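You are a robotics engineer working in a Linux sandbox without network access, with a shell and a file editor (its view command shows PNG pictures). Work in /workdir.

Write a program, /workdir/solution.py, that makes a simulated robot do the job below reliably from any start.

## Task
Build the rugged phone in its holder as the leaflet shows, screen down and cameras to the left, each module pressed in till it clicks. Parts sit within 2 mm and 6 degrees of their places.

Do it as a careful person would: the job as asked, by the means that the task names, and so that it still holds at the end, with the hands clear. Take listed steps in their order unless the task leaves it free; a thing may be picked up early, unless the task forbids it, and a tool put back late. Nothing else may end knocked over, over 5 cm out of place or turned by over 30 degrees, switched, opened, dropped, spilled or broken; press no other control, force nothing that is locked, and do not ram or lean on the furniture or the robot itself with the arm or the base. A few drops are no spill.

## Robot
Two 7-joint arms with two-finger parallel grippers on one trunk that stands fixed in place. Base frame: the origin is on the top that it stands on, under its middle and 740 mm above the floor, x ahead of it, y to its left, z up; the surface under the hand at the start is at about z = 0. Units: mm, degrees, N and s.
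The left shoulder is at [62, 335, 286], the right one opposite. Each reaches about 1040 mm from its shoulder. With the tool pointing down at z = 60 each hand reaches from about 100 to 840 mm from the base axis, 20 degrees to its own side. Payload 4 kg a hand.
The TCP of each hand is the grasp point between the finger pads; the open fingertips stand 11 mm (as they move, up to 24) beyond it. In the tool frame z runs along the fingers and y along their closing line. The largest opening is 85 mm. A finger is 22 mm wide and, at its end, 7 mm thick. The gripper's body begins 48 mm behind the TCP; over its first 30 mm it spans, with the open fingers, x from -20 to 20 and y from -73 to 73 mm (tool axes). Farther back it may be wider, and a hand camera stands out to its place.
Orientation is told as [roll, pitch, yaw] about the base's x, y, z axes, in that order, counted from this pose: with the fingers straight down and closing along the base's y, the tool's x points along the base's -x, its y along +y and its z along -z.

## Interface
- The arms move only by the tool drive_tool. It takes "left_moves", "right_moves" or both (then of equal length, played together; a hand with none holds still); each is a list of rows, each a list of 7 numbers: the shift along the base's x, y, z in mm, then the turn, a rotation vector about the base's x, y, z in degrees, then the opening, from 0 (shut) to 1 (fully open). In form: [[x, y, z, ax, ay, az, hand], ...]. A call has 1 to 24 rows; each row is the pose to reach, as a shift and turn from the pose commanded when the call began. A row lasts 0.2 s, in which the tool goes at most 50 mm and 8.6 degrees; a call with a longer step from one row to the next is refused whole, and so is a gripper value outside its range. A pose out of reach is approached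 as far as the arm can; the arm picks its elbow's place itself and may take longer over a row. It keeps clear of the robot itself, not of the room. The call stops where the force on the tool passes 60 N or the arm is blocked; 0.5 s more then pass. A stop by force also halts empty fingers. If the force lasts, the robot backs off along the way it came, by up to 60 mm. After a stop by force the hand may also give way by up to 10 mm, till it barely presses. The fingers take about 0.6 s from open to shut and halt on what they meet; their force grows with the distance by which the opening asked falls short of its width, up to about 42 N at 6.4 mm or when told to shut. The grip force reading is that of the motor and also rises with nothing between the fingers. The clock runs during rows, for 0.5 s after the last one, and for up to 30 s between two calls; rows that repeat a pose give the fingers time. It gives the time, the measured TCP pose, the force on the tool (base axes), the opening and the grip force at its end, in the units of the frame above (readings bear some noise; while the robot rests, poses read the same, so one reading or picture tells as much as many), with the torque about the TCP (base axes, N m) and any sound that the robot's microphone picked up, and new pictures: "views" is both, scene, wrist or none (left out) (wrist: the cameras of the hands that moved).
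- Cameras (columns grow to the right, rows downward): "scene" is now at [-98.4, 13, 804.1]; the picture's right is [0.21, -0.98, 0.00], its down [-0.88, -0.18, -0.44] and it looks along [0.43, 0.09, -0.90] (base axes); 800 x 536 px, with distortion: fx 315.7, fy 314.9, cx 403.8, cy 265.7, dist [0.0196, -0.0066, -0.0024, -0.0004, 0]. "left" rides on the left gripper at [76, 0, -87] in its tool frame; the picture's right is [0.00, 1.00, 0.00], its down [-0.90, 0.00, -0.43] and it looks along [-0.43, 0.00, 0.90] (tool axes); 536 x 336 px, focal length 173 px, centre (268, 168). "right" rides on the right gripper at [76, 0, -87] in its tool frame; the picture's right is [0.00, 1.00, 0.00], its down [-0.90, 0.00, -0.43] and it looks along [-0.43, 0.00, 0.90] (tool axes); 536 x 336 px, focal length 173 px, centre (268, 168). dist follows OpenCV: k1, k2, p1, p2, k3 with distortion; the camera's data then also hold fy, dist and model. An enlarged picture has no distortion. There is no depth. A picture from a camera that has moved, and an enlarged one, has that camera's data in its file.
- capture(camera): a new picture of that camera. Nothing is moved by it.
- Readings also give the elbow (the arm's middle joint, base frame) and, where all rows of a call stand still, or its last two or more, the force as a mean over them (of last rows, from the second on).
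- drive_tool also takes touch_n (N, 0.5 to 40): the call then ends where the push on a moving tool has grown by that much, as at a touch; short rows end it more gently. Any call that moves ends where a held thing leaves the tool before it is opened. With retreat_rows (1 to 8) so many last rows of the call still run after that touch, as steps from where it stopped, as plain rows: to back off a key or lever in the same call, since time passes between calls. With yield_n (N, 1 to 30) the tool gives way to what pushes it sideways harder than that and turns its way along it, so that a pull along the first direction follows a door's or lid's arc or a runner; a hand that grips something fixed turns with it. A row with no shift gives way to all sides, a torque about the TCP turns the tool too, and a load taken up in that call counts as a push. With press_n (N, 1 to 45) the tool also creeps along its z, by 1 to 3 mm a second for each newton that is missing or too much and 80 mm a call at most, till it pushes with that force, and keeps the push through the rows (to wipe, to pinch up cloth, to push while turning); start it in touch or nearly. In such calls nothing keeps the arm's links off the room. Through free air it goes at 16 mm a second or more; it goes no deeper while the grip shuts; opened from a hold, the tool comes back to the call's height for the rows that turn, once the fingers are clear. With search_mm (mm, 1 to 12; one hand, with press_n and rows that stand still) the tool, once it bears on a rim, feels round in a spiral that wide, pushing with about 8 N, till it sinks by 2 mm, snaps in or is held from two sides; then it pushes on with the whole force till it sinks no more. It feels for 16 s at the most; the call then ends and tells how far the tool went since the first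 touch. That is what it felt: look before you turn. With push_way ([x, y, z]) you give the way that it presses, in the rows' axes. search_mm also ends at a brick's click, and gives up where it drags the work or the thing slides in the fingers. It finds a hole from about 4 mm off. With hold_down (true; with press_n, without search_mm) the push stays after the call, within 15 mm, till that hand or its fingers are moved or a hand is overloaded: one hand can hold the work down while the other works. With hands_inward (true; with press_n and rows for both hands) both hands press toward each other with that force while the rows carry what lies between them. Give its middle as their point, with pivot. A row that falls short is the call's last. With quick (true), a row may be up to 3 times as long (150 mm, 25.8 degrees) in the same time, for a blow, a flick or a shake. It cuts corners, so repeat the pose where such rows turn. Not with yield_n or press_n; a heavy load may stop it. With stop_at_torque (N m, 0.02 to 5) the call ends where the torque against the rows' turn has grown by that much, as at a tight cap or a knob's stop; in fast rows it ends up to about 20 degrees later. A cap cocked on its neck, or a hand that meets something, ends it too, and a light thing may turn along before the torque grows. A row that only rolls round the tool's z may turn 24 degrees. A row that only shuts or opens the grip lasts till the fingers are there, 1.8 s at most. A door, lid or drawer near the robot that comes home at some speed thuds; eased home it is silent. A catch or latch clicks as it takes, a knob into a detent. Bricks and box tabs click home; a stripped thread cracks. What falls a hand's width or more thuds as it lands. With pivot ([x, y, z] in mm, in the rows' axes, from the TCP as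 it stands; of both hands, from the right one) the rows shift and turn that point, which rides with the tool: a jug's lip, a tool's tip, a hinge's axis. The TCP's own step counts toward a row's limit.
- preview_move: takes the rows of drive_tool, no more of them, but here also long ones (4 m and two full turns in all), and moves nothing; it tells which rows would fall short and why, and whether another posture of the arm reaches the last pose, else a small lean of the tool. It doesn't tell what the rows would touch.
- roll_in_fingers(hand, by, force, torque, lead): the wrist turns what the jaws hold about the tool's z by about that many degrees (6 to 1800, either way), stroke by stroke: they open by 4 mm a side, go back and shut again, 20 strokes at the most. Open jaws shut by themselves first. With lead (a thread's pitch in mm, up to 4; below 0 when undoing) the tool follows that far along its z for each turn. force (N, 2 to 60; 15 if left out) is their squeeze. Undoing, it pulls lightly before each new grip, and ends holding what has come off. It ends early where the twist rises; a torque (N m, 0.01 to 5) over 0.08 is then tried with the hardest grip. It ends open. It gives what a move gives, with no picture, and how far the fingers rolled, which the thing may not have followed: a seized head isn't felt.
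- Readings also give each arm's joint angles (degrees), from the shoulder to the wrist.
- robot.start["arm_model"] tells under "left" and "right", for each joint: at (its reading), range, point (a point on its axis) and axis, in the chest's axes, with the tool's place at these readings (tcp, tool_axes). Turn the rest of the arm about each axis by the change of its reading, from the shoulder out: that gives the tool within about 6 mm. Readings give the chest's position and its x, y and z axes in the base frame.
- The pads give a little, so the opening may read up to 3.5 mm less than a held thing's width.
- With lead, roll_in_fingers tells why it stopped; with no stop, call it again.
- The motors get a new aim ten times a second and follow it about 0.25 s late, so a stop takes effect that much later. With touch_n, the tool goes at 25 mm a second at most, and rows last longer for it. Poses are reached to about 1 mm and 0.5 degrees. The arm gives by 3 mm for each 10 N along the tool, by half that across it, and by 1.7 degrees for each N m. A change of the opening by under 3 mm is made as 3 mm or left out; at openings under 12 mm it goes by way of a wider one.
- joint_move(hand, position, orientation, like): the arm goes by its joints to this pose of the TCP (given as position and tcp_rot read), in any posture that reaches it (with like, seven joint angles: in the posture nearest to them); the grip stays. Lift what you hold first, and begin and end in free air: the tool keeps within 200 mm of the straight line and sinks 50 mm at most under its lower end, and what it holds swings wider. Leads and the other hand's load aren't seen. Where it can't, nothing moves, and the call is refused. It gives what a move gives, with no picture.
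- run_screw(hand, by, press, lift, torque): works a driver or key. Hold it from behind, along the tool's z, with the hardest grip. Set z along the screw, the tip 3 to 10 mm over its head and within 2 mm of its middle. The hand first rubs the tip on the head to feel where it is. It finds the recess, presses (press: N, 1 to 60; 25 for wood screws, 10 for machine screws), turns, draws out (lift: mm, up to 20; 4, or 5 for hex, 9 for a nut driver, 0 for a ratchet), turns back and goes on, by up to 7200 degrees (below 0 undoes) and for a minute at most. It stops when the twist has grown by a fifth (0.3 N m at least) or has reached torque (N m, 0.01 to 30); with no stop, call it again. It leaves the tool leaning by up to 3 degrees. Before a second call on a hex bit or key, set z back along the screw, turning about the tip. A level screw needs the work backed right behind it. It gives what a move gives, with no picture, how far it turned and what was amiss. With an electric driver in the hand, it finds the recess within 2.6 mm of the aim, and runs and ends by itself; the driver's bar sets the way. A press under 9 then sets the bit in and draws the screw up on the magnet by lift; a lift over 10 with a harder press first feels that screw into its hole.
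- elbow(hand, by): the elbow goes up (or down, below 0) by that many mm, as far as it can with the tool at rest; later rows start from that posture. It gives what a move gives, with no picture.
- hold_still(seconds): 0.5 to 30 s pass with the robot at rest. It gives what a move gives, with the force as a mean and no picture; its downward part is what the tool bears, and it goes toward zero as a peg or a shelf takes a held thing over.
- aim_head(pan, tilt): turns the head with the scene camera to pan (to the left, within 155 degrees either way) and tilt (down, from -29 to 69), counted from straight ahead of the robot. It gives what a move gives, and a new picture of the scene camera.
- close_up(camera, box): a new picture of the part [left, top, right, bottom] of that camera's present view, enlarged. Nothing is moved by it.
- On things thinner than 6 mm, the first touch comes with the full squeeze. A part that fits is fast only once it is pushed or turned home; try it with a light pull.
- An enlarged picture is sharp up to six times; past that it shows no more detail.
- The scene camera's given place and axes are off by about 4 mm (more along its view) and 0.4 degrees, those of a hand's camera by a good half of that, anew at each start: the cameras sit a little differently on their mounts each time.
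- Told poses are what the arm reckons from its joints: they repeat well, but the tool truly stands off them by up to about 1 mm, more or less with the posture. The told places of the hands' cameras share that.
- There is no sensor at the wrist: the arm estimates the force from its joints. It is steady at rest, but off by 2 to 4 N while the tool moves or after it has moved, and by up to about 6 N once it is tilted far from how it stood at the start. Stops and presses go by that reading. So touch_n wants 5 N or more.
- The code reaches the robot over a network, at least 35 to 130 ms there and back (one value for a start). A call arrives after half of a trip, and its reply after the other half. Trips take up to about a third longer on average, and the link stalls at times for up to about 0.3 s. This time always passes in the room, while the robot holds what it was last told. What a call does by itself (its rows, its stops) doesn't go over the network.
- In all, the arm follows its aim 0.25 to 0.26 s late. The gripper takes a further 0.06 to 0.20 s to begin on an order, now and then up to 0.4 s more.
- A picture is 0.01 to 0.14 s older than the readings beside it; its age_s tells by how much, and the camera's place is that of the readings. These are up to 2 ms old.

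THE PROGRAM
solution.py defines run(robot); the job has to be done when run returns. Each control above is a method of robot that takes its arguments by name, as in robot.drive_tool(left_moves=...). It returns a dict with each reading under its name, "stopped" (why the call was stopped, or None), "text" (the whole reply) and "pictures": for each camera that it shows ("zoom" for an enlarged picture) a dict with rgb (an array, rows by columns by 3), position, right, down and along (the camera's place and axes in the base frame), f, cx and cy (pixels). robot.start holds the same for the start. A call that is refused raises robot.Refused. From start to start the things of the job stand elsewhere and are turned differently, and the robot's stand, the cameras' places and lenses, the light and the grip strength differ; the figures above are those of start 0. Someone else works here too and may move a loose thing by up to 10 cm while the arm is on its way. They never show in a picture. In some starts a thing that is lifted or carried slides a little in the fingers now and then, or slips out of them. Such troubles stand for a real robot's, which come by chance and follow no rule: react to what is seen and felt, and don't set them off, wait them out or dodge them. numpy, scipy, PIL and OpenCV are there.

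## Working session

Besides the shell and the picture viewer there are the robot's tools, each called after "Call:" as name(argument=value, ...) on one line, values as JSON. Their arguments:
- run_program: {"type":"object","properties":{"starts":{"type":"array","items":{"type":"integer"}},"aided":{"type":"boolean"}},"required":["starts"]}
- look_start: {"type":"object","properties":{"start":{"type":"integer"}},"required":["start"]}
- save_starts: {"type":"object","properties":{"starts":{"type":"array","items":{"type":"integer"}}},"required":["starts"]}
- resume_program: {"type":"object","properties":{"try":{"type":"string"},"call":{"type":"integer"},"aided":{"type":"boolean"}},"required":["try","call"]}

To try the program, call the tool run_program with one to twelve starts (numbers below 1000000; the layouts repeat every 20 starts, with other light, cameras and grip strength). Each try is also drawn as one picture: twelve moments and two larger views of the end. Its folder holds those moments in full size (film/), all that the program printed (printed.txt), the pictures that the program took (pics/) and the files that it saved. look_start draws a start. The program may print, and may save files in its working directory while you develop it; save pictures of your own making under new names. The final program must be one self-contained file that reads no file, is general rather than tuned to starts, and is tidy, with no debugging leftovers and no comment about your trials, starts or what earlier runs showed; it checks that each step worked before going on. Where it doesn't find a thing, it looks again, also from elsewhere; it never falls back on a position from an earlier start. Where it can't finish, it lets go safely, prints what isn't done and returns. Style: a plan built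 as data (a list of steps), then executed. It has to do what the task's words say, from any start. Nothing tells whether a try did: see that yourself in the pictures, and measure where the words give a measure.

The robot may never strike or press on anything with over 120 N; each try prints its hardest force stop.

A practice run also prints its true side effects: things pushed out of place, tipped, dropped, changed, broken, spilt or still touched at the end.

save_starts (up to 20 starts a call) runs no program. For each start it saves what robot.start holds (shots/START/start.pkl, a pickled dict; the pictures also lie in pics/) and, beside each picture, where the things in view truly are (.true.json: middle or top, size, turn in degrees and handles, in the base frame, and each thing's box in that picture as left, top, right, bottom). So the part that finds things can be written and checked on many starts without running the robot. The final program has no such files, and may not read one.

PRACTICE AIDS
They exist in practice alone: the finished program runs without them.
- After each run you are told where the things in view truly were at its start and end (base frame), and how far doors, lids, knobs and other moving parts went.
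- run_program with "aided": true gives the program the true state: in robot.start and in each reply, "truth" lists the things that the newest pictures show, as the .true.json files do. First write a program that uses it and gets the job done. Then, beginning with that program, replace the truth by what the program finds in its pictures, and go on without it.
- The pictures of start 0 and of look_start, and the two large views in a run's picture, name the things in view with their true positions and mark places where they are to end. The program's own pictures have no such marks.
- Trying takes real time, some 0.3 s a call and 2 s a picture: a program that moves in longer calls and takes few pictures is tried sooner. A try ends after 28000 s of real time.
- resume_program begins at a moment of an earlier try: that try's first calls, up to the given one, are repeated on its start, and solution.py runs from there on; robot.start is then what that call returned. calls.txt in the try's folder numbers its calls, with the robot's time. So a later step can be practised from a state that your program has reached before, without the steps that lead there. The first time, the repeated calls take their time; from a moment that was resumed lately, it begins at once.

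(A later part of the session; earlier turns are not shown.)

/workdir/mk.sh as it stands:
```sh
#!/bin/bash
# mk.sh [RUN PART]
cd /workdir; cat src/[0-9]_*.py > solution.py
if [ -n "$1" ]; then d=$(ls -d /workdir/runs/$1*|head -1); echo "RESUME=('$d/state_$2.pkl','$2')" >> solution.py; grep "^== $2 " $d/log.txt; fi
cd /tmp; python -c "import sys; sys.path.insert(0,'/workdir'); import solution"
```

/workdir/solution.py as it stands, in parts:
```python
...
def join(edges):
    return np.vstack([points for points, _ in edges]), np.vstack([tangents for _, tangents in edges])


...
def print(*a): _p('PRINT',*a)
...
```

```bash
cd /workdir && sed -n 381,760p src/7_job.py
```

```text
        A stand that seems low tells of a hand that is higher than it reads, and has to go deeper.
        """
        model = lie.model
        if not lie.tumbled and self.is_on_stand(step, pose):
            foot = self.stands[step.part].p[2]
            self.stands[step.part] = levelled(pose, (0, 0, model.level), view, foot)
            return up(self.stands[step.part], np.clip(0.7 * (pose.p[2] - foot) - 0.3, -min(foot, 1.3), 0))
        if not lie.tumbled and self.is_on_stand(step, pose, leeway=np.inf):
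            del self.stands[step.part]
        if np.radians(pose.tilt) * model.radius > 0.8:
            return pose
        heights = self.relief(pose.p).under(pose.apply(model.footprint()))
        foot = heights[np.abs(heights - pose.p[2]).argmin()]
        flat = -2 < foot - pose.p[2] < (5 if lie.tumbled else 2)
        return levelled(pose, (0, 0, model.level), view, foot if flat else pose.p[2])

    def sight_phone(self, step, grasp):
        """Measures the phone in the posture in which the part will be set down, and tells whether that worked."""
        arm, phone = grasp.arm, Model(self.built)
        tool = up(self.seat_of(step), HOVER) @ grasp.usual
        outline = self.phone.apply([(80 * i, 35 * j, z) for i in SIGNS for j in SIGNS for z in (0, 14)])
        self.bring(arm, self.vantage(arm, up(tool, 6), self.seat_of(step).p), 0)
        views = [arm.look(outline)]
        arm.stand_at(tool, FULL_OPENING)
        views.append(arm.look(outline))
        pose = self.phone
        if step is PLAN[0]:
            found = search(MODELS["holder"], views[:1], up(pose, -BED_HEIGHT), 12, np.linspace(-4, 4, 9), 1)
            pose = up(found[0][1], BED_HEIGHT)
        pose, _ = fit_level(phone, pose, views[0], 3, (1, 1, 0.6, 0.3, 0.3, 1))
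        pose, support = fit_height(phone, pose, views, 2, (1, 1, 1, 0.3, 0.3, 1))
        self.log("phone", step, arm, views, pose, support, model=phone)
        if support > DOUBTFUL:
            self.phone = levelled(pose, step.seat, views[0], BED_HEIGHT)
        return support > DOUBTFUL

    def log(self, *args, **more):
        pass


# ---------------------------------------------------------------- fitting a part

ATTEMPTS, TOUCHES = 20, 5
LEAST_BITE = 1.5
STROKES = ((4.5, 10), (4.5, 11), (6, 13), (8, 16), (11, 20))     # of the fingers' middle, from the part's middle
RELEASE_HEIGHT, PROUD = 1.5, 1.0
ON_SEAT, ASKEW, NEAR_SEAT = 1.3, 3.5, 5.0
PRESS_STRIDE, PRESS_DEPTH = 3.0, 34.0     # of the aim; the arm gives by about this much
PRESS_LIMIT = 50.0


class Fitting:
    """The work on one step of the plan."""

    def __init__(self, table, step):
        self.table, self.step = table, step
        self.lie, self.guess = step.lies[0], table.places.pop(step.part, None)
        self.last_seen = self.sightings = None
        self.grasp = self.sighted = self.held = None
        self.failed, self.vain_looks, self.touches = [], [], 0

    @property
    def arm(self):
        return self.grasp.arm

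    @property
    def model(self):
        return self.lie.model

    @property
    def seat(self):
        return self.table.seat_of(self.step)

    def carry_out(self):
        for _ in range(ATTEMPTS):
            try:
                self.free_hand()
                part = self.find()
                if not self.lie.tumbled:
                    return self.fit(part)
                self.guess = None
                self.turn_over(part)
            except Missing:
                raise
            except Trouble as trouble:
                print(f"{self.step.title}: {trouble}")
        self.free_hand()
        raise Trouble("it could not be fitted")

    def find(self):
        """The pose of the part, wherever it has got to."""
        while True:
            if self.guess is None:
                self.sightings = self.sightings or self.table.sightings(self.step, self.last_seen)
                self.lie, self.guess = next(self.sightings, (None, None))
                if self.guess is None:
                    raise Missing("it is not to be seen")
            place = self.guess.p
            try:
                with self.blaming_the_grasp():
                    return self.locate()
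            except Missing as trouble:
                print(f"{self.step.title}: {trouble}")
                self.vain_looks.append((place, self.grasp))
                self.guess = None

    def fit(self, part):
        if self.model.gap(part, self.seat) > NEAR_SEAT or part.tilt > 15 or self.touches >= TOUCHES:
            self.touches = 0
            with self.blaming_the_grasp():
                self.pick(part)
                self.place()
            part = self.look_at_seat()
        while self.touches < TOUCHES:
            self.touches += 1
            if not self.is_on_seat(part):
                self.nudge(part)
            elif self.press():
                self.table.built += moved(self.model.faces, self.step.seat)
                return
            self.arm.stand_at(up(self.touching(self.seat), HOVER), 30)
            part = self.look_at_seat()
        raise Trouble("it does not go into its seat")

    def turn_over(self, part):
        """Gives a tumbled part a quarter turn on free ground, by laying the hand back with it."""
        arm = self.arm
        with self.blaming_the_grasp():
            self.pick(part)
            laid_back = self.table.laid_back_pose(arm, self.model, part.p)
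            self.carry_over(tool_pose(laid_back.p, yaw_and_lean(laid_back)[0]) @ self.held)
            load = np.vstack([self.model.corners(self.held), finger_soles(arm.opening, arm.opening + 5)])
            release = up(laid_back, RELEASE_HEIGHT - self.table.relief(laid_back.p).clearance(laid_back.apply(load)))
            arm.go(arm.within_reach(up(release, 14)))
            arm.go(arm.within_reach(release), touch_n=12)
        self.table.log("turned", self.step, arm, extra=(arm.pose @ self.held @ self.lie.own, self.grasp.pitch, arm.pose))
        self.let_go(arm.pose @ self.held)
        self.guess = None

    @contextmanager
    def blaming_the_grasp(self):
        """Makes another grasp likelier next time, unless the part was missing or has only slipped."""
        try:
            yield
        except Trouble as trouble:
            if not isinstance(trouble, Missing) and (self.held is None or self.arm.holds(self.grasp.hold.width)):
                self.failed.append(self.grasp)
            raise

    def sight_phone(self, part):
        """Measures the phone for this grasp. Where the part hides it, the last measurement stands."""
        if self.table.sight_phone(self.step, self.grasp):
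            self.sighted = self.grasp.way
        elif np.linalg.norm((part.p - self.table.phone.p)[:2]) > self.model.radius:
            raise Trouble("the phone does not look as it should")

    def locate(self):
        """Chooses a grasp, and measures the phone and the part with the hand turned that way."""
        table, step = self.table, self.step
        part, sure_of_top, self.guess = table.like_phone(self.model, self.guess), False, None
        shunned = self.failed + [grasp for place, grasp in self.vain_looks if np.linalg.norm(place - part.p) < 20]
        self.grasp = table.best_grasp(step, self.lie, part, shunned, self.sighted)
        for _ in range(5):
            way, expected = self.grasp.way, self.lie
            if way != self.sighted and not expected.tumbled:
                self.sight_phone(part)
            self.lie, part, view = table.inspect(step, expected, self.grasp, part)
            if self.lie is not expected:
                part = table.like_phone(self.model, part)
            elif expected.may_face_away and not sure_of_top:
                sure_of_top = True
                top = fit_level(step.model, part @ expected.own, view, 0.9, (1, 1, 1, 3, 3, 3))[1]
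                table.log("top", step, self.arm, [view], part @ expected.own, top)
                if top < CLEAR:
                    part, way = part @ Pose.level(0, 0, 0, 180), None
            self.guess, self.last_seen = part, part.p
            self.grasp = table.best_grasp(step, self.lie, part, shunned, way)
            if self.grasp.way == way:
                return part
        raise Trouble("there is no clear way to take it")

    # ---- from where it lies to its seat

    def pick(self, part):
        """Grips the part. The fingers close the last bit gently, or they may ride up over a thin one."""
        arm, hold, opening = self.arm, self.grasp.hold, self.grasp.opening
        hemmed_in = self.grasp.bite < LEAST_BITE and self.model.gap(part, self.seat) > NEAR_SEAT
        hard_to_take = len(self.failed) % 3 == 2 and not self.table.is_on_stand(self.step, part)
        if hemmed_in or hard_to_take:
            self.draw_clear(part)
            raise Trouble("it had to be drawn into the open")
        tool = part @ self.grasp.tool
        room = self.table.relief(part.p).clearance(tool.apply(finger_soles(hold.width, opening)))
        tool = up(tool, max(0, 1.3 - room))
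        above = tool.shifted(part.R[:, 2] * (self.model.top + 5))
        arm.go(arm.within_reach(at_height(above, max(above.p[2], arm.aim.p[2]))), opening)
        arm.go(arm.within_reach(above))
        arm.go(tool, touch_n=12)
        arm.settle(tool)
        if np.linalg.norm(arm.pose.p - tool.p) > 2:
            raise Trouble("the hand does not get down to it")
        if opening > hold.width + NEARLY_SHUT + 3:
            arm.set_opening(hold.width + NEARLY_SHUT)
        if room < 1.3:
            arm.rest_on_ground(3.2)
        arm.set_opening(hold.width - SQUEEZE)
        self.table.log("gripped", self.step, arm, extra=(part.inverse() @ arm.pose, hold.closing, self.grasp.pitch, opening))
        if not arm.holds(hold.width):
            raise Trouble("the fingers missed it")
        held = arm.pose.inverse() @ part
        roll = np.degrees(np.arcsin(held.R[1, 2]))
        self.held, self.sightings = Pose(held.p, turn((-roll, 0, 0)) @ held.R), None

    def stroke(self, start, end, depth):
        """Takes the part along under a light touch of the shut fingertips."""
        arm = self.arm
        arm.go(arm.within_reach(up(start, 12)), 0)
        arm.go(up(start, -depth), stride=4)
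        arm.go(up(end, -depth), stride=0.8)
        arm.go(arm.within_reach(up(end, 12)), stride=5)

    def draw_clear(self, part):
        """Strokes the part away from what hems it in. On the table it follows only about half of each stroke."""
        arm, bearing = self.arm, self.table.way_out(self.model, part, self.grasp)
        way, top = turn((0, 0, bearing))[:, 0], part.apply((0, 0, self.model.top))
        tools = [tool_pose(top + (0, 0, tip_reach(0)), bearing + 90 * side) for side in SIGNS]
        tool = arm.within_reach(min(tools, key=lambda pose: self.table.awkwardness(arm, pose)))
        self.table.bring(arm, up(tool, 30), 0)
        self.table.log("drag", self.step, arm, extra=(bearing, self.grasp.bite, tool))
        for start, end in STROKES:
            self.stroke(tool.shifted(start * way), tool.shifted(end * way), 1.5)
        self.guess = part.shifted(0.5 * STROKES[-1][1] * way)

    def carry_over(self, place):
        self.arm.follow(self.table.low_path(self.arm, self.model, self.held, place))

    def look_in_hand(self):
        """Measures the part between the fingers. Returns how far it has moved there."""
        arm, before = self.arm, self.held
        if not arm.holds(self.grasp.hold.width):
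            raise Trouble("it slipped out of the fingers")
        view = arm.look(self.model.corners(arm.pose @ before, 10))
        held, support = fit_in_hand(self.model, before, view, self.grasp.pinch)
        self.table.log("in hand", self.step, arm, [view], view.tool @ held, support, before.inverse() @ held)
        if support < DOUBTFUL:
            raise Trouble("it cannot be made out between the fingers")
        self.held = held
        return np.linalg.norm(self.model.corners(held) - self.model.corners(before), axis=1).mean()

    def over(self, place, height):
        """The tool's pose for holding the part over a place."""
        return self.arm.within_reach(up(place, height) @ self.held.inverse())

    def lowest_over(self, place):
        """The lowest pose over a place at which the fingers can open."""
        width = self.grasp.hold.width
        soles = self.over(place, 0).apply(finger_soles(width, width + 5))
        return self.over(place, max(RELEASE_HEIGHT, 0.4 - self.table.relief(place.p).clearance(soles)))

    def place(self):
        """Takes the part over its seat, sees how it sits in the fingers, and lets go just above the seat."""
        arm = self.arm
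        self.carry_over(self.seat)
        self.look_in_hand()
        for _ in range(4):
            release = self.lowest_over(self.seat)
            arm.go(at_height(release, max(arm.aim.p[2], release.p[2] + 5)), stride=10)
            arm.go(up(release, 5), stride=8)
            arm.go(release, stride=2.5)
            arm.settle(release)
            self.table.log("down", self.step, arm, extra=(release.inverse() @ arm.pose, release.p[2] - self.over(self.seat, 0).p[2]))
            if self.look_in_hand() < 0.7:
                break
            arm.go(up(arm.aim, 6))
        self.let_go(self.seat)

    def let_go(self, place):
        self.arm.set_opening(self.grasp.hold.width + 5)
        self.held, self.guess, self.last_seen = None, place, place.p
        self.arm.go(self.arm.within_reach(up(self.arm.aim, HOVER - 2)), stride=8)

    def set_down(self, place):
        """Brings the held part down on a place, and tells whether that worked."""
        try:
            if np.linalg.norm(((self.arm.pose @ self.held).p - place.p)[:2]) > CARRY_STRIDE:
                self.carry_over(place)
            self.arm.go(self.lowest_over(place), touch_n=10)
            return True
        except Trouble as trouble:
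            print(f"{self.step.title}: {trouble}")
            return False

    def free_hand(self):
        """After a trouble, sets down what is still held and lifts the hand clear."""
        if self.grasp is None:
            return
        arm = self.arm
        if self.held is not None:
            part = arm.pose @ self.held
            below = np.r_[part.p[:2], self.table.relief(part.p).under(part.apply(self.model.footprint())).max()]
            for spot in (self.table.free_spots(arm, self.model, part.p)[0][0], below):
                if arm.holds(self.grasp.hold.width) and self.set_down(Pose.level(*spot, part.yaw)):
                    break
            if arm.holds(self.grasp.hold.width):
                return self.let_go(arm.pose @ self.held)
        if self.held is not None:
            self.held, self.guess, self.last_seen = None, None, (arm.pose @ self.held).p
        if arm.opening_aim > 0:
            arm.set_opening(max(arm.opening, self.grasp.hold.width + 3.5))
        arm.go(arm.within_reach(at_height(arm.aim, max(arm.aim.p[2], 85))), stride=10)

    # ---- on the seat

    def look_at_seat(self):
        """The pose of the part on its seat, or on the rim round it."""
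        model, middle = self.model, (0, 0, self.model.level)
        view = self.arm.look(model.corners(self.seat, 6))
        resting = up(self.seat, PROUD if self.step.clicks else 0)
        pose, support = fit_level(model, resting, view, 4.5, (1, 1, 0.4, 2, 2, 3))
        pose = best_yaw(model, slid_to_height(pose, middle, view, resting.p[2] + model.level), view)
        self.table.log("seated", self.step, self.arm, [view], pose, support, self.seat.inverse() @ pose)
        if merit_of(model, pose, [view], support) < DOUBTFUL or model.gap(pose, self.seat) > NEAR_SEAT:
            raise Trouble("it has not landed on its seat")
        return pose

    def is_on_seat(self, part):
        """Whether the part lies well enough to be pressed. With each touch a little less is asked."""
        amiss = max(self.model.gap(part, self.seat) / ON_SEAT, abs(wrap(part.yaw - self.seat.yaw)) / ASKEW)
        return self.arm.clicked or amiss < 1 + 0.15 * (self.touches - 1)

    def touching(self, part):
        """The tool with its shut fingertips on the point that is pressed."""
        poses = [Pose.level(*part.p, part.yaw) @ self.step.touch.tool(flip) for flip in (0, 180)]
        return self.arm.within_reach(min(poses, key=lambda pose: self.table.awkwardness(self.arm, pose)
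                                         - 10 * pose.R[:, 0] @ self.arm.aim.R[:, 0]))

    def nudge(self, part):
        """Drags the part from the rim onto its seat."""
        start = self.touching(part)
        end = at_height(self.seat, part.p[2]) @ Pose.level(*part.p, part.yaw).inverse() @ start
        self.stroke(start, end, 2.5)

    def press(self):
        """Presses the part with the shut fingertips, harder and harder, and tells whether it went home."""
        arm, touch = self.arm, self.touching(self.seat)
        arm.go(arm.within_reach(up(touch, 12)), 0)
        arm.go(up(touch, 3))
        depth, last = (PRESS_STRIDE, False) if self.step.clicks else (2 * PRESS_STRIDE, True)
        while depth < PRESS_DEPTH:
            arm.drive([up(touch, -depth)] * 2)
            self.table.log("press", self.step, arm, extra=(touch.inverse() @ arm.pose, arm.push))
            if last or arm.push > PRESS_LIMIT:
                break
            depth, last = depth + PRESS_STRIDE * (1 if arm.push < PRESS_LIMIT - 8 else 0.4), arm.clicked
        arm.go(arm.within_reach(up(touch, 12)), stride=5)
        return arm.clicked or not self.step.clicks


def run(robot):
    arms, to_do = [Arm(robot, side) for side in ("left", "right")], list(PLAN)
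    table = Table(arms)
    try:
        for arm in arms:
            arm.park()
            arm.calibrate()
        table.find_holder()
        table.survey(PLAN)
        while to_do:
            for arm in arms:
                arm.clicked = False
            Fitting(table, to_do[0]).carry_out()
            to_do.pop(0)
    except Trouble as trouble:
        print(f"Stopped at the {to_do[0].title}: {trouble}. Not fitted:", ", ".join(step.title for step in to_do))
    for arm in arms:
        with suppress(Trouble):
            arm.park()
```

```bash
cd /workdir && cat > final.py <<'E'
"""Builds the debug-free solution.py from src."""
import ast, glob, re
text = "".join(open(f).read() for f in sorted(glob.glob("/workdir/src/[0-8]_*.py")))
tree = ast.parse(text); drop = set()
for node in ast.walk(tree):
    if isinstance(node, ast.Expr) and isinstance(node.value, ast.Call) and getattr(node.value.func, "attr", "") == "log":
        drop |= set(range(node.lineno, node.end_lineno + 1))
    if isinstance(node, ast.FunctionDef) and node.name == "log":
        drop |= set(range(node.lineno - 1, node.end_lineno + 1))
out = "".join(l for i, l in enumerate(text.splitlines(True), 1) if i not in drop).rstrip() + "\n"
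ast.parse(out)
open("/workdir/solution.py", "w").write(out)
print(len(out.splitlines()), "lines; longest", max(map(len, out.splitlines())), "; log left:", len(re.findall(r"\.log\(", out)))
E
python final.py; python -m pyflakes solution.py 2>&1 | head; ./mk.sh; W=300 python dev/ev.py 054_start9 cover | tail -70
```

```text
1912 lines; longest 128 ; log left: 0
python3.13: No module named pyflakes
1171 cover in hand r (274.0 -31.5 40.97 y-45.1 t0.5) s=0.90 [-0.01 -0.20 0.00 | -0.3 0.2 -0.2] 
1182 cover down r  [0.34 0.49 -1.26 | -0.1 -0.1 0.1] 1.50 w64.0 g19 F[-2  2  7]
1182 cover in hand r (274.5 -31.1 26.87 y-44.7 t1.2) s=0.83 [0.30 -0.01 -0.01 | -0.2 1.2 0.3] 
1195 cover down r  [-0.08 0.29 -1.27 | -0.1 0.1 -0.1] 1.50 w64.0 g19 F[2 1 7]
1195 cover in hand r (273.9 -30.6 26.77 y-44.9 t1.5) s=0.88 [-0.38 0.01 -0.00 | 0.1 1.3 -0.1] 
1207 cover down r  [-0.40 0.39 -1.16 | -0.3 0.4 -0.1] 1.50 w64.0 g19 F[0 3 7]
1207 cover in hand r (274.8 -31.1 26.49 y-44.8 t1.1) s=0.85 [0.23 -0.02 -0.00 | -0.1 0.6 0.0] 
1219 cover down r  [0.01 0.50 -1.19 | -0.2 0.3 -0.1] 1.50 w64.0 g19 F[-3  1  8]
1219 cover in hand r (274.4 -31.0 26.40 y-44.8 t1.1) s=0.89 [-0.04 -0.00 -0.01 | 0.1 0.7 0.0] 
1223 cover seated r (273.8 -33.1 25.00 y-44.5 t1.4) s=0.90 [0.99 -1.50 1.00 | -0.6 1.3 0.5] 
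1232 cover seated r (273.8 -32.2 25.00 y-44.8 t1.4) s=0.85 [0.38 -0.91 1.00 | -1.0 1.0 0.1] 
cover press [0.1 -0.5] -5.0:18 -4.9:25 -4.7:32 -4.6:40 -4.5:44 -4.5:49 -4.5:52 
1244 cover seated r (274.4 -31.4 25.00 y-45.5 t1.2) s=0.85 [0.19 0.09 1.00 | -0.3 1.1 -0.6] 
cover press [-0.3 0.0] -4.8:21 -4.6:28 -4.4:34 -4.4:41 -4.3:48 -4.3:51 
1257 cover seated r (274.8 -30.3 25.00 y-46.8 t1.2) s=0.86 [-0.30 1.16 1.00 | 0.3 1.2 -1.9] 
1264 cover seated r (274.7 -30.4 25.00 y-46.8 t1.2) s=0.85 [-0.29 1.01 1.00 | 0.1 1.2 -1.8] 
1272 cover seated r (274.7 -30.3 25.00 y-46.8 t1.1) s=0.85 [-0.34 1.09 1.00 | 0.2 1.1 -1.8] 
PRINT back cover: it does not go into its seat
1291 cover phone r (273.1 -33.8 22.15 y-47.6 t0.1) s=0.11  
1294 cover first r (284.9 -31.2 2.00 y-47.7 t0.0) s=0.49  
1298 cover second r (273.7 -29.3 28.40 y-47.1 t2.0) s=0.63 0 
1316 cover gripped r  [-0.18 0.39 23.41 | t0.2] v 0 74 w64.0 g19 F[0 2 0]
1317 cover in hand r (274.7 -31.5 40.21 y-45.1 t0.7) s=0.91 [0.16 0.48 0.00 | 0.2 -0.5 0.0] 
1329 cover down r  [0.17 -0.52 -1.79 | 0.2 -0.1 0.0] 1.50 w64.0 g19 F[-2  1  9]
1329 cover in hand r (274.1 -30.5 27.13 y-44.9 t1.3) s=0.88 [-0.30 -0.04 0.00 | -0.2 1.1 0.0] 
1341 cover down r  [-0.13 -0.33 -1.69 | 0.1 -0.1 0.0] 1.50 w64.0 g19 F[0 3 7]
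1341 cover in hand r (274.0 -30.8 27.12 y-44.9 t1.3) s=0.91 [-0.35 0.02 0.01 | 0.1 1.1 0.1] 
1353 cover down r  [0.32 0.40 -2.39 | -0.3 -0.1 0.4] 1.50 w64.0 g19 F[-6 -1 10]
1353 cover in hand r (273.5 -31.6 28.04 y-45.6 t1.3) s=0.88 [-0.21 -0.12 0.01 | -0.4 1.0 -0.1] 
1366 cover down r  [0.26 0.34 -2.30 | -0.5 -0.1 0.4] 1.50 w64.0 g19 F[-4 -1 11]
1366 cover in hand r (273.5 -31.7 27.95 y-45.5 t1.4) s=0.85 [-0.17 -0.03 0.01 | -0.2 1.1 0.0] 
1370 cover seated r (273.5 -30.1 25.02 y-46.8 t2.9) s=0.70 [-1.36 0.41 1.02 | -1.5 2.5 -1.8] 
1378 cover seated r (274.5 -29.5 25.02 y-45.5 t3.6) s=0.65 [-1.04 1.51 1.02 | -2.7 2.4 -0.5] 
PRINT back cover: it has not landed on its seat
1386 cover phone r (278.3 -29.6 21.02 y-45.7 t0.4) s=0.10  
1389 cover first r (274.5 -31.7 26.00 y-47.7 t0.0) s=0.49  
1393 cover second r (275.1 -32.6 28.45 y-47.8 t1.2) s=0.70 0 
1402 cover seated r (273.6 -29.6 25.02 y-46.7 t3.1) s=0.69 [-1.61 0.78 1.02 | -1.8 2.5 -1.7] 
1410 cover seated r (274.8 -29.2 25.03 y-45.0 t3.9) s=0.60 [-1.08 1.89 1.03 | -3.3 2.1 0.0] 
PRINT back cover: it has not landed on its seat
1418 cover phone r (272.4 -29.9 23.45 y-43.4 t0.3) s=0.07  
1421 cover first r (274.7 -32.1 26.00 y-47.6 t0.0) s=0.49  
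1425 cover second r (275.3 -32.4 28.66 y-48.1 t1.2) s=0.70 0 
1434 cover seated r (274.4 -28.7 25.02 y-45.3 t3.7) s=0.58 [-1.71 1.95 1.02 | -3.1 2.0 -0.3] 
PRINT back cover: it has not landed on its seat
1442 cover phone r (275.0 -27.2 17.87 y-46.8 t0.5) s=0.08  
1445 cover first r (285.1 -35.4 2.00 y-47.9 t0.0) s=0.49  
1449 cover second r (281.7 -32.6 7.97 y-49.2 t4.6) s=0.35 0 
PRINT back cover: what lies there is something else
1471 cover first r (274.0 -31.2 26.00 y-47.7 t0.0) s=0.46  
1475 cover second r (274.9 -32.0 28.24 y-48.0 t1.4) s=0.75 0 
1484 cover seated r (275.8 -32.9 25.00 y-47.9 t1.2) s=0.82 [2.28 0.04 1.00 | 0.2 1.2 -2.9] 
PRINT back cover: it does not go into its seat
1490 cover first r (275.3 -32.5 26.00 y-48.2 t0.0) s=0.46  
1494 cover second r (274.6 -31.8 28.28 y-48.0 t1.6) s=0.75 0 
1507 cover gripped r  [-0.04 0.00 23.73 | t0.2] v 0 74 w64.0 g19 F[-1  2  0]
1508 cover in hand r (273.9 -31.7 40.68 y-44.8 t0.3) s=0.88 [0.25 0.05 0.00 | 0.2 -0.6 0.1] 
1520 cover down r  [0.25 0.46 -1.67 | -0.2 0.1 -0.0] 1.50 w64.0 g19 F[-2  4  6]
1520 cover in hand r (274.0 -30.5 27.51 y-45.0 t1.7) s=0.86 [-0.50 -0.01 0.01 | 0.0 1.6 -0.1] 
1532 cover down r  [-0.01 0.39 -1.67 | -0.3 0.0 -0.2] 1.50 w64.0 g18 F[0 5 8]
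1532 cover in hand r (274.6 -31.0 27.09 y-44.8 t1.4) s=0.87 [0.13 -0.03 -0.00 | -0.0 1.3 -0.1] 
1545 cover down r  [0.01 0.36 -1.59 | -0.2 0.2 -0.1] 1.50 w64.0 g19 F[1 4 6]
1545 cover in hand r (274.1 -30.9 27.01 y-44.9 t1.5) s=0.86 [-0.24 0.01 0.00 | 0.0 1.2 -0.0] 
1557 cover down r  [0.07 0.29 -1.41 | -0.3 0.4 -0.1] 1.50 w64.0 g19 F[0 3 6]
1557 cover in hand r (274.0 -30.6 26.82 y-44.8 t1.5) s=0.89 [-0.12 0.01 0.00 | -0.0 1.0 -0.0] 
1561 cover seated r (275.5 -32.3 25.00 y-44.4 t1.3) s=0.91 [1.64 0.24 1.00 | 0.1 1.3 0.6] 
1570 cover seated r (274.8 -31.3 25.00 y-44.3 t1.3) s=0.86 [0.40 0.52 1.00 | 0.2 1.3 0.6] 
cover press [0.0 0.2] -2.7:16snap -2.6:21 
END real 1807 rss 271
```

```bash
cd /workdir && d=$(ls -d runs/054_start9*); grep -n -i "cover\|HEARD\|STOPPED\|DROP" $d/log.txt | cut -c1-230 | head -90; cat exp/bigdrop.py; ls $d
```

```text
1:survey 67 phone [281.01 -36.70 20.00 | 0.0 0.0 -44.1] 2 4 {'frame': (139, -111, -18), 'cover': (352, 35, -54), 'board': (382, -242, -84), 'cell': (299, -250, -84)}
7:DROP frame 15 18 [262.17 -50.15 34.04 | -0.0 -0.0 -41.1] phone uv [  1. -23.  14.]
8:PRINT screen frame: dropped on purpose
17:DROP frame 8 10 [270.39 -37.79 35.65 | 2.7 -1.0 -45.3] phone uv [ 3. -8. 16.]
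18:PRINT screen frame: dropped on purpose
38:DROP board 27 30 [248.90 -28.23 36.23 | -0.0 -0.0 -47.8] phone uv [-19. -17.  16.]
39:PRINT main board: dropped on purpose
60:DROP cell 15 25 [239.57 -126.36 17.94 | -0.0 -0.0 -61.4] phone uv [ 45. -93.  -2.]
61:PRINT cell: dropped on purpose
64:survey 617 phone [273.51 -28.97 20.00 | 0.0 0.0 -45.0] 2 2 {'cover': (349, 36, -54), 'cell': (32, 45, -32)}
66:STOPPED 547.9 drive_tool ['bring', 'stand_at', 'go', 'follow', 'drive'] stopped in row 4 (right hand): the arm was blocked (arm near the robot [array([72., 24., 73.])]
67:PRINT cell: the right arm did not finish a move: stopped in row 4 (right hand): the arm was blocked (arm near the robot's body); the commanded pose is now the measured one
79:== cover call 398 real 719
80:630 cover phone l (273.3 -29.5 22.20 y-45.0 t1.0) s=0.83  
81:633 cover first l (352.6 34.0 2.00 y-54.1 t0.0) s=0.59  
82:637 cover second l (350.8 34.2 0.56 y-54.8 t0.1) s=0.75 0 
83:649 cover gripped l  [-0.05 0.14 23.80 | t0.2] v 0 74 w64.0 g18 F[ 1 -1  0]
84:DROP cover 5 13 [333.20 19.80 35.40 | 0.0 -0.0 -52.6] phone uv [ 8. 77. 15.]
85:PRINT back cover: dropped on purpose
87:710 cover first l (351.4 29.9 2.00 y-56.9 t0.0) s=0.59  
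88:714 cover second l (349.1 32.1 0.82 y-55.7 t0.2) s=0.75 0 
89:731 cover gripped l  [0.15 -0.15 24.00 | t0.1] v 0 74 w64.0 g18 F[0 0 0]
90:DROP cover 9 14 [308.28 -4.91 40.40 | -0.0 -0.0 -49.8] phone uv [ 8. 42. 20.]
91:PRINT back cover: dropped on purpose
92:744 cover first l (280.3 -36.2 2.00 y-45.0 t0.0) s=0.22  
93:PRINT back cover: it is not where it was seen
96:survey 1009 phone [273.05 -29.19 20.00 | 0.0 0.0 -45.0] 2 1 {'cover': (20, -518, 96)}
97:830 cover phone r (273.2 -29.5 21.57 y-45.0 t1.3) s=0.80  
98:843 cover first r (26.9 -539.5 2.00 y96.0 t0.0) s=0.31  
99:846 cover second r (23.3 -535.3 10.10 y110.4 t40.3) s=0.27 0 
100:PRINT back cover: what lies there is something else
102:888 cover first r (327.0 6.0 2.00 y-51.5 t0.0) s=0.55  
103:892 cover second r (322.2 3.1 13.63 y-52.0 t24.5) s=0.66 0 
104:908 cover gripped r  [0.11 0.10 24.08 | t0.1] v 0 74 w64.0 g19 F[-1  2  0]
105:DROP cover 4 10 [314.81 -4.36 35.67 | -19.1 9.1 -50.2] phone uv [11. 47. 16.]
106:PRINT back cover: dropped on purpose
107:920 cover first r (271.9 -24.7 2.00 y-45.0 t0.0) s=0.18  
108:PRINT back cover: it is not where it was seen
111:survey 1242 phone [273.59 -29.84 20.00 | 0.0 0.0 -45.0] 2 1 {'cover': (18, -470, 96)}
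112:1010 cover first r (30.0 -493.9 0.00 y101.5 t0.0) s=0.21  
113:PRINT back cover: it is not where it was seen
115:1049 cover first r (-19.7 -448.8 2.00 y-76.6 t0.0) s=0.34  
116:1052 cover second r (-25.4 -466.5 -15.61 y-83.5 t14.0) s=0.22 0 
117:PRINT back cover: what lies there is something else
118:1073 cover phone r (272.7 -28.8 21.33 y-44.9 t0.9) s=0.81  
119:1092 cover first r (55.2 -516.7 2.00 y3.8 t0.0) s=0.20  
120:1095 cover second r (41.9 -522.5 11.65 y6.2 t12.3) s=0.25 0 
121:PRINT back cover: what lies there is something else
122:1117 cover phone r (273.2 -29.0 22.01 y-45.0 t1.5) s=0.75  
123:1129 cover first r (40.3 -436.9 2.00 y137.6 t0.0) s=0.44  
124:1132 cover second r (43.3 -457.8 -0.39 y137.5 t7.7) s=0.36 0 
125:PRINT back cover: what lies there is something else
126:1148 cover first r (321.5 5.5 2.00 y-46.4 t0.0) s=0.57  
127:1152 cover second r (319.3 1.3 14.94 y-46.6 t25.6) s=0.65 0 
128:1168 cover gripped r  [0.05 -0.18 24.04 | t0.1] v 0 74 w64.0 g18 F[-6  3  0]
129:1171 cover in hand r (274.0 -31.5 40.97 y-45.1 t0.5) s=0.90 [-0.01 -0.20 0.00 | -0.3 0.2 -0.2] 
130:1182 cover down r  [0.34 0.49 -1.26 | -0.1 -0.1 0.1] 1.50 w64.0 g19 F[-2  2  7]
131:1182 cover in hand r (274.5 -31.1 26.87 y-44.7 t1.2) s=0.83 [0.30 -0.01 -0.01 | -0.2 1.2 0.3] 
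132:1195 cover down r  [-0.08 0.29 -1.27 | -0.1 0.1 -0.1] 1.50 w64.0 g19 F[2 1 7]
133:1195 cover in hand r (273.9 -30.6 26.77 y-44.9 t1.5) s=0.88 [-0.38 0.01 -0.00 | 0.1 1.3 -0.1] 
134:1207 cover down r  [-0.40 0.39 -1.16 | -0.3 0.4 -0.1] 1.50 w64.0 g19 F[0 3 7]
135:1207 cover in hand r (274.8 -31.1 26.49 y-44.8 t1.1) s=0.85 [0.23 -0.02 -0.00 | -0.1 0.6 0.0] 
136:1219 cover down r  [0.01 0.50 -1.19 | -0.2 0.3 -0.1] 1.50 w64.0 g19 F[-3  1  8]
137:1219 cover in hand r (274.4 -31.0 26.40 y-44.8 t1.1) s=0.89 [-0.04 -0.00 -0.01 | 0.1 0.7 0.0] 
138:1223 cover seated r (273.8 -33.1 25.00 y-44.5 t1.4) s=0.90 [0.99 -1.50 1.00 | -0.6 1.3 0.5] 
139:1232 cover seated r (273.8 -32.2 25.00 y-44.8 t1.4) s=0.85 [0.38 -0.91 1.00 | -1.0 1.0 0.1] 
140:cover press [0.1 -0.5] -5.0:18 -4.9:25 -4.7:32 -4.6:40 -4.5:44 -4.5:49 -4.5:52 
141:1244 cover seated r (274.4 -31.4 25.00 y-45.5 t1.2) s=0.85 [0.19 0.09 1.00 | -0.3 1.1 -0.6] 
142:cover press [-0.3 0.0] -4.8:21 -4.6:28 -4.4:34 -4.4:41 -4.3:48 -4.3:51 
143:1257 cover seated r (274.8 -30.3 25.00 y-46.8 t1.2) s=0.86 [-0.30 1.16 1.00 | 0.3 1.2 -1.9] 
144:1264 cover seated r (274.7 -30.4 25.00 y-46.8 t1.2) s=0.85 [-0.29 1.01 1.00 | 0.1 1.2 -1.8] 
145:1272 cover seated r (274.7 -30.3 25.00 y-46.8 t1.1) s=0.85 [-0.34 1.09 1.00 | 0.2 1.1 -1.8] 
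146:PRINT back cover: it does not go into its seat
147:1291 cover phone r (273.1 -33.8 22.15 y-47.6 t0.1) s=0.11  
148:1294 cover first r (284.9 -31.2 2.00 y-47.7 t0.0) s=0.49  
149:1298 cover second r (273.7 -29.3 28.40 y-47.1 t2.0) s=0.63 0 
150:1316 cover gripped r  [-0.18 0.39 23.41 | t0.2] v 0 74 w64.0 g19 F[0 2 0]
151:1317 cover in hand r (274.7 -31.5 40.21 y-45.1 t0.7) s=0.91 [0.16 0.48 0.00 | 0.2 -0.5 0.0] 
152:1329 cover down r  [0.17 -0.52 -1.79 | 0.2 -0.1 0.0] 1.50 w64.0 g19 F[-2  1  9]
153:1329 cover in hand r (274.1 -30.5 27.13 y-44.9 t1.3) s=0.88 [-0.30 -0.04 0.00 | -0.2 1.1 0.0] 
154:1341 cover down r  [-0.13 -0.33 -1.69 | 0.1 -0.1 0.0] 1.50 w64.0 g19 F[0 3 7]
155:1341 cover in hand r (274.0 -30.8 27.12 y-44.9 t1.3) s=0.91 [-0.35 0.02 0.01 | 0.1 1.1 0.1] 
156:1353 cover down r  [0.32 0.40 -2.39 | -0.3 -0.1 0.4] 1.50 w64.0 g19 F[-6 -1 10]
157:1353 cover in hand r (273.5 -31.6 28.04 y-45.6 t1.3) s=0.88 [-0.21 -0.12 0.01 | -0.4 1.0 -0.1] 
158:1366 cover down r  [0.26 0.34 -2.30 | -0.5 -0.1 0.4] 1.50 w64.0 g19 F[-4 -1 11]
159:1366 cover in hand r (273.5 -31.7 27.95 y-45.5 t1.4) s=0.85 [-0.17 -0.03 0.01 | -0.2 1.1 0.0] 
160:1370 cover seated r (273.5 -30.1 25.02 y-46.8 t2.9) s=0.70 [-1.36 0.41 1.02 | -1.5 2.5 -1.8] 
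161:1378 cover seated r (274.5 -29.5 25.02 y-45.5 t3.6) s=0.65 [-1.04 1.51 1.02 | -2.7 2.4 -0.5] 
162:PRINT back cover: it has not landed on its seat
163:1386 cover phone r (278.3 -29.6 21.02 y-45.7 t0.4) s=0.10  

# ---- experiment: let the large parts fall on the way, several times
PLAN[:]=[s for s in PLAN if s.part in ('frame','board','cell','cover')]
_rng=[None]; _left={'frame':2,'cover':3,'cell':1,'board':1}
_carry=Fitting.carry_over
def _carry2(self,place):
    arm=self.arm
    if _rng[0] is None: _rng[0]=np.random.default_rng(int(abs(arm.robot.start['left_position'][0]*1000+arm.robot.start['right_position'][1]*77))+SEED)
    rng=_rng[0]
    if not _left[self.step.part] or self.lie.tumbled: return _carry(self,place)
    _left[self.step.part]-=1
    poses=self.table.low_path(arm,self.model,self.held,place)
    k=int(rng.integers(min(len(poses)-1,max(3,len(poses)*(3 if self.step.part in('frame','cover') else 6)//10)),len(poses))); aim=arm.opening_aim
    first=max(0,k-8)
    if first: arm.follow(poses[:first])
    rows=poses[first:k+3]; rows+=[rows[-1]]*2
    R=[[*map(float,p.p-arm.aim.p),*map(float,turn_vector(p.R@arm.aim.R.T)),(aim+(7 if first+i>=k-1 else 0))/85] for i,p in enumerate(rows)]
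    arm.reading=arm.robot.drive_tool(**{arm.side+'_moves':R}); arm.aim=rows[-1] if not arm.reading['stopped'] else arm.pose
    _p('DROP',self.step.part,k,len(poses),_s(poses[k]@self.held),'phone uv',np.round(self.table.phone.inverse().apply((poses[k]@self.held).p)))
    arm.drive([up(arm.aim,6)]*3); arm.drive([up(arm.aim,16)]*3); arm.set_opening(aim)
    raise Trouble('dropped on purpose')
Fitting.carry_over=_carry2
SEED=0
calls.txt
film
film.png
log.txt
pics
printed.txt
scans.pkl
solution.py
state_board.pkl
state_cell.pkl
state_cover.pkl
state_frame.pkl
views.pkl
```

```bash
cd /workdir && d=$(ls -d runs/054_start9*); sed -n 1,79p $d/log.txt | cut -c1-200
```

```text
survey 67 phone [281.01 -36.70 20.00 | 0.0 0.0 -44.1] 2 4 {'frame': (139, -111, -18), 'cover': (352, 35, -54), 'board': (382, -242, -84), 'cell': (299, -250, -84)}
== frame call 24 real 67
54 frame phone l (278.1 -33.5 20.07 y-44.9 t0.3) s=1.00  
62 frame first l (137.1 -110.6 13.00 y-17.6 t0.0) s=0.48  
66 frame second l (137.8 -111.9 13.49 y-16.5 t0.3) s=0.85 0 
81 frame gripped l  [-0.59 -0.52 15.80 | t0.2] v 0 74 w64.0 g18 F[ 1 -1  3]
DROP frame 15 18 [262.17 -50.15 34.04 | -0.0 -0.0 -41.1] phone uv [  1. -23.  14.]
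PRINT screen frame: dropped on purpose
96 frame first l (275.1 -37.2 2.00 y-39.5 t0.0) s=0.28  
99 frame second l (277.4 -37.4 20.70 y-45.0 t3.6) s=0.26 0 
PRINT screen frame: what lies there is something else
HITS 3 [(0, 236, -78, 12, -44, 28, 0.67), (0, 234, -23, 13, 54, 0, 0.3)]
147 frame phone r (274.0 -29.4 19.72 y-45.0 t0.0) s=0.77  
152 frame first r (237.0 -76.8 13.50 y-43.9 t28.0) s=0.56  
156 frame second r (235.8 -77.1 13.70 y-44.9 t25.2) s=0.84 0 
178 frame gripped r  [1.77 3.80 16.01 | t15.2] v -8 74 w63.6 g18 F[-1  0  4]
DROP frame 8 10 [270.39 -37.79 35.65 | 2.7 -1.0 -45.3] phone uv [ 3. -8. 16.]
PRINT screen frame: dropped on purpose
190 frame first r (261.5 -50.3 21.00 y-47.7 t0.0) s=0.69  
194 frame second r (261.4 -48.8 22.84 y-47.5 t4.3) s=0.90 0 
216 frame gripped r  [-0.53 0.45 17.64 | t0.4] v 0 74 w64.0 g19 F[-1  1  4]
218 frame in hand r (274.3 -29.0 34.05 y-45.0 t0.4) s=0.99 [0.02 0.56 0.00 | -0.4 -0.1 -0.0] 
228 frame down r  [-0.32 0.03 -0.27 | 0.0 0.1 0.1] 1.50 w64.0 g19 F[ 1 -2  0]
228 frame in hand r (273.9 -29.6 21.78 y-45.1 t1.5) s=0.98 [0.13 -0.03 -0.01 | 0.0 1.3 0.0] 
236 frame down r  [0.21 -0.08 -0.17 | 0.1 0.1 0.1] 1.50 w64.0 g20 F[-1  1  1]
236 frame in hand r (274.0 -29.1 21.74 y-45.0 t1.5) s=0.98 [0.06 0.01 -0.02 | -0.0 1.4 0.0] 
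248 frame down r  [-0.06 -0.41 -0.08 | 0.0 0.2 -0.0] 1.50 w64.0 g19 F[-2  0  0]
248 frame in hand r (274.1 -29.9 21.32 y-44.9 t1.5) s=0.97 [0.22 0.04 -0.02 | -0.1 1.3 0.1] 
256 frame down r  [-0.13 -0.20 -0.40 | -0.1 -0.0 0.0] 1.50 w64.0 g19 F[-2  1 -2]
256 frame in hand r (274.0 -29.5 22.00 y-45.0 t1.4) s=0.98 [-0.03 -0.03 -0.02 | 0.1 1.4 0.0] 
260 frame seated r (274.6 -30.4 20.00 y-45.1 t1.5) s=0.95 [1.17 -0.26 0.00 | 0.0 1.5 -0.1] 
frame press [0.0 -0.1] -1.6:21 
== board call 158 real 315
270 board phone r (273.7 -29.5 21.93 y-45.0 t1.6) s=0.97  
280 board first r (381.9 -241.6 13.00 y-84.2 t0.0) s=0.75  
282 board second r (381.6 -241.7 12.99 y-83.3 t0.2) s=0.83 0 
297 board gripped r  [9.07 -0.13 18.70 | t0.1] v 0 62 w52.0 g19 F[-2  2 -2]
DROP board 27 30 [248.90 -28.23 36.23 | -0.0 -0.0 -47.8] phone uv [-19. -17.  16.]
PRINT main board: dropped on purpose
323 board phone r (274.0 -29.5 22.24 y-44.8 t1.6) s=0.98  
325 board first r (246.0 -15.1 2.00 y-45.0 t0.0) s=0.21  
329 board second r (248.8 -13.4 3.78 y-44.6 t3.5) s=0.26 0 
PRINT main board: what lies there is something else
HITS 4 [(0, 217, -73, 2, -66, 0, 0.67)]
376 board first r (217.2 -71.8 2.00 y-65.9 t0.0) s=0.72  
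379 board second r (217.4 -71.6 4.84 y-66.6 t8.7) s=0.76 0 
396 board gripped r  [-0.26 -12.70 20.66 | t4.1] u -4 57.50 w48.0 g19 F[-2  1  3]
399 board in hand r (248.9 -4.4 36.41 y-44.5 t1.1) s=0.82 [-0.23 0.57 0.02 | 0.1 0.8 0.2] 
411 board down r  [0.30 -0.06 -2.56 | 0.3 0.2 -0.1] 3.62 w47.6 g18 F[ 0 -2  9]
411 board in hand r (248.9 -4.4 30.01 y-44.7 t1.0) s=0.82 [0.17 0.01 -0.26 | -1.0 0.3 -0.0] 
415 board seated r (247.7 -6.1 25.00 y-44.9 t1.5) s=0.79 [0.27 -1.47 1.00 | -0.2 1.5 -0.0] 
424 board seated r (250.4 -5.2 25.00 y-44.4 t0.3) s=0.68 [1.49 1.14 1.00 | -0.1 0.3 0.4] 
432 board seated r (249.1 -4.8 25.00 y-45.1 t0.9) s=0.71 [0.32 0.44 1.00 | -0.1 0.9 -0.3] 
board press [0.2 0.5] -3.4:16 -2.7:20snap -2.7:28 
== cell call 260 real 499
455 cell phone l (273.8 -29.3 22.19 y-45.0 t0.8) s=0.87  
461 cell first l (298.6 -250.4 13.00 y-84.2 t0.0) s=0.47  
464 cell second l (297.9 -250.9 13.00 y-84.8 t0.9) s=0.78 0 
473 cell gripped l  [0.18 0.00 23.30 | t0.1] v 0 58 w48.0 g19 F[1 0 1]
DROP cell 15 25 [239.57 -126.36 17.94 | -0.0 -0.0 -61.4] phone uv [ 45. -93.  -2.]
PRINT cell: dropped on purpose
HITS 5 [(0, 251, -145, 13, -66, 0, 0.44)]
HITS 6 [(0, 252, -146, 2, -66, 0, 0.42)]
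survey 617 phone [273.51 -28.97 20.00 | 0.0 0.0 -45.0] 2 2 {'cover': (349, 36, -54), 'cell': (32, 45, -32)}
544 cell phone r (273.7 -28.9 22.22 y-45.0 t1.4) s=0.86  
STOPPED 547.9 drive_tool ['bring', 'stand_at', 'go', 'follow', 'drive'] stopped in row 4 (right hand): the arm was blocked (arm near the robot [array([72., 24., 73.])]
PRINT cell: the right arm did not finish a move: stopped in row 4 (right hand): the arm was blocked (arm near the robot's body); the commanded pose is now the measured one
HITS 9 [(0, 255, -147, 13, -66, 0, 0.76), (0, 491, 190, 2, 114, 0, 0.39), (0, 443, 282, 2, -44, 0, 0.36), (0, 506, 39, 2, 43, 0, 0.36)]
574 cell phone l (273.6 -29.1 22.37 y-45.0 t0.8) s=0.86  
579 cell first l (251.0 -144.8 2.00 y-65.8 t0.0) s=0.73  
582 cell second l (251.0 -144.4 0.20 y-64.8 t0.4) s=0.83 0 
591 cell gripped l  [-0.30 -0.01 22.80 | t0.0] v 0 58 w48.0 g19 F[0 1 0]
595 cell in hand l (285.5 -41.1 36.20 y-45.2 t0.2) s=0.67 [-0.43 -0.02 0.00 | -0.1 0.0 -0.1] 
606 cell down l  [0.28 0.11 -1.00 | -0.2 -0.0 0.2] 1.50 w48.0 g18 F[0 1 6]
606 cell in hand l (285.8 -41.7 26.59 y-45.4 t0.5) s=0.76 [-0.20 -0.04 0.00 | 0.7 0.3 -0.2] 
610 cell seated l (284.8 -40.2 25.01 y-44.7 t2.7) s=0.61 [-1.76 0.08 1.01 | 2.0 1.8 0.3] 
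618 cell seated l (284.9 -40.8 25.00 y-44.8 t1.7) s=0.64 [-1.30 -0.24 1.00 | 1.1 1.4 0.2] 
cell press [0.2 0.1] -2.8:13 -2.3:18snap -2.2:24 
== cover call 398 real 719
```

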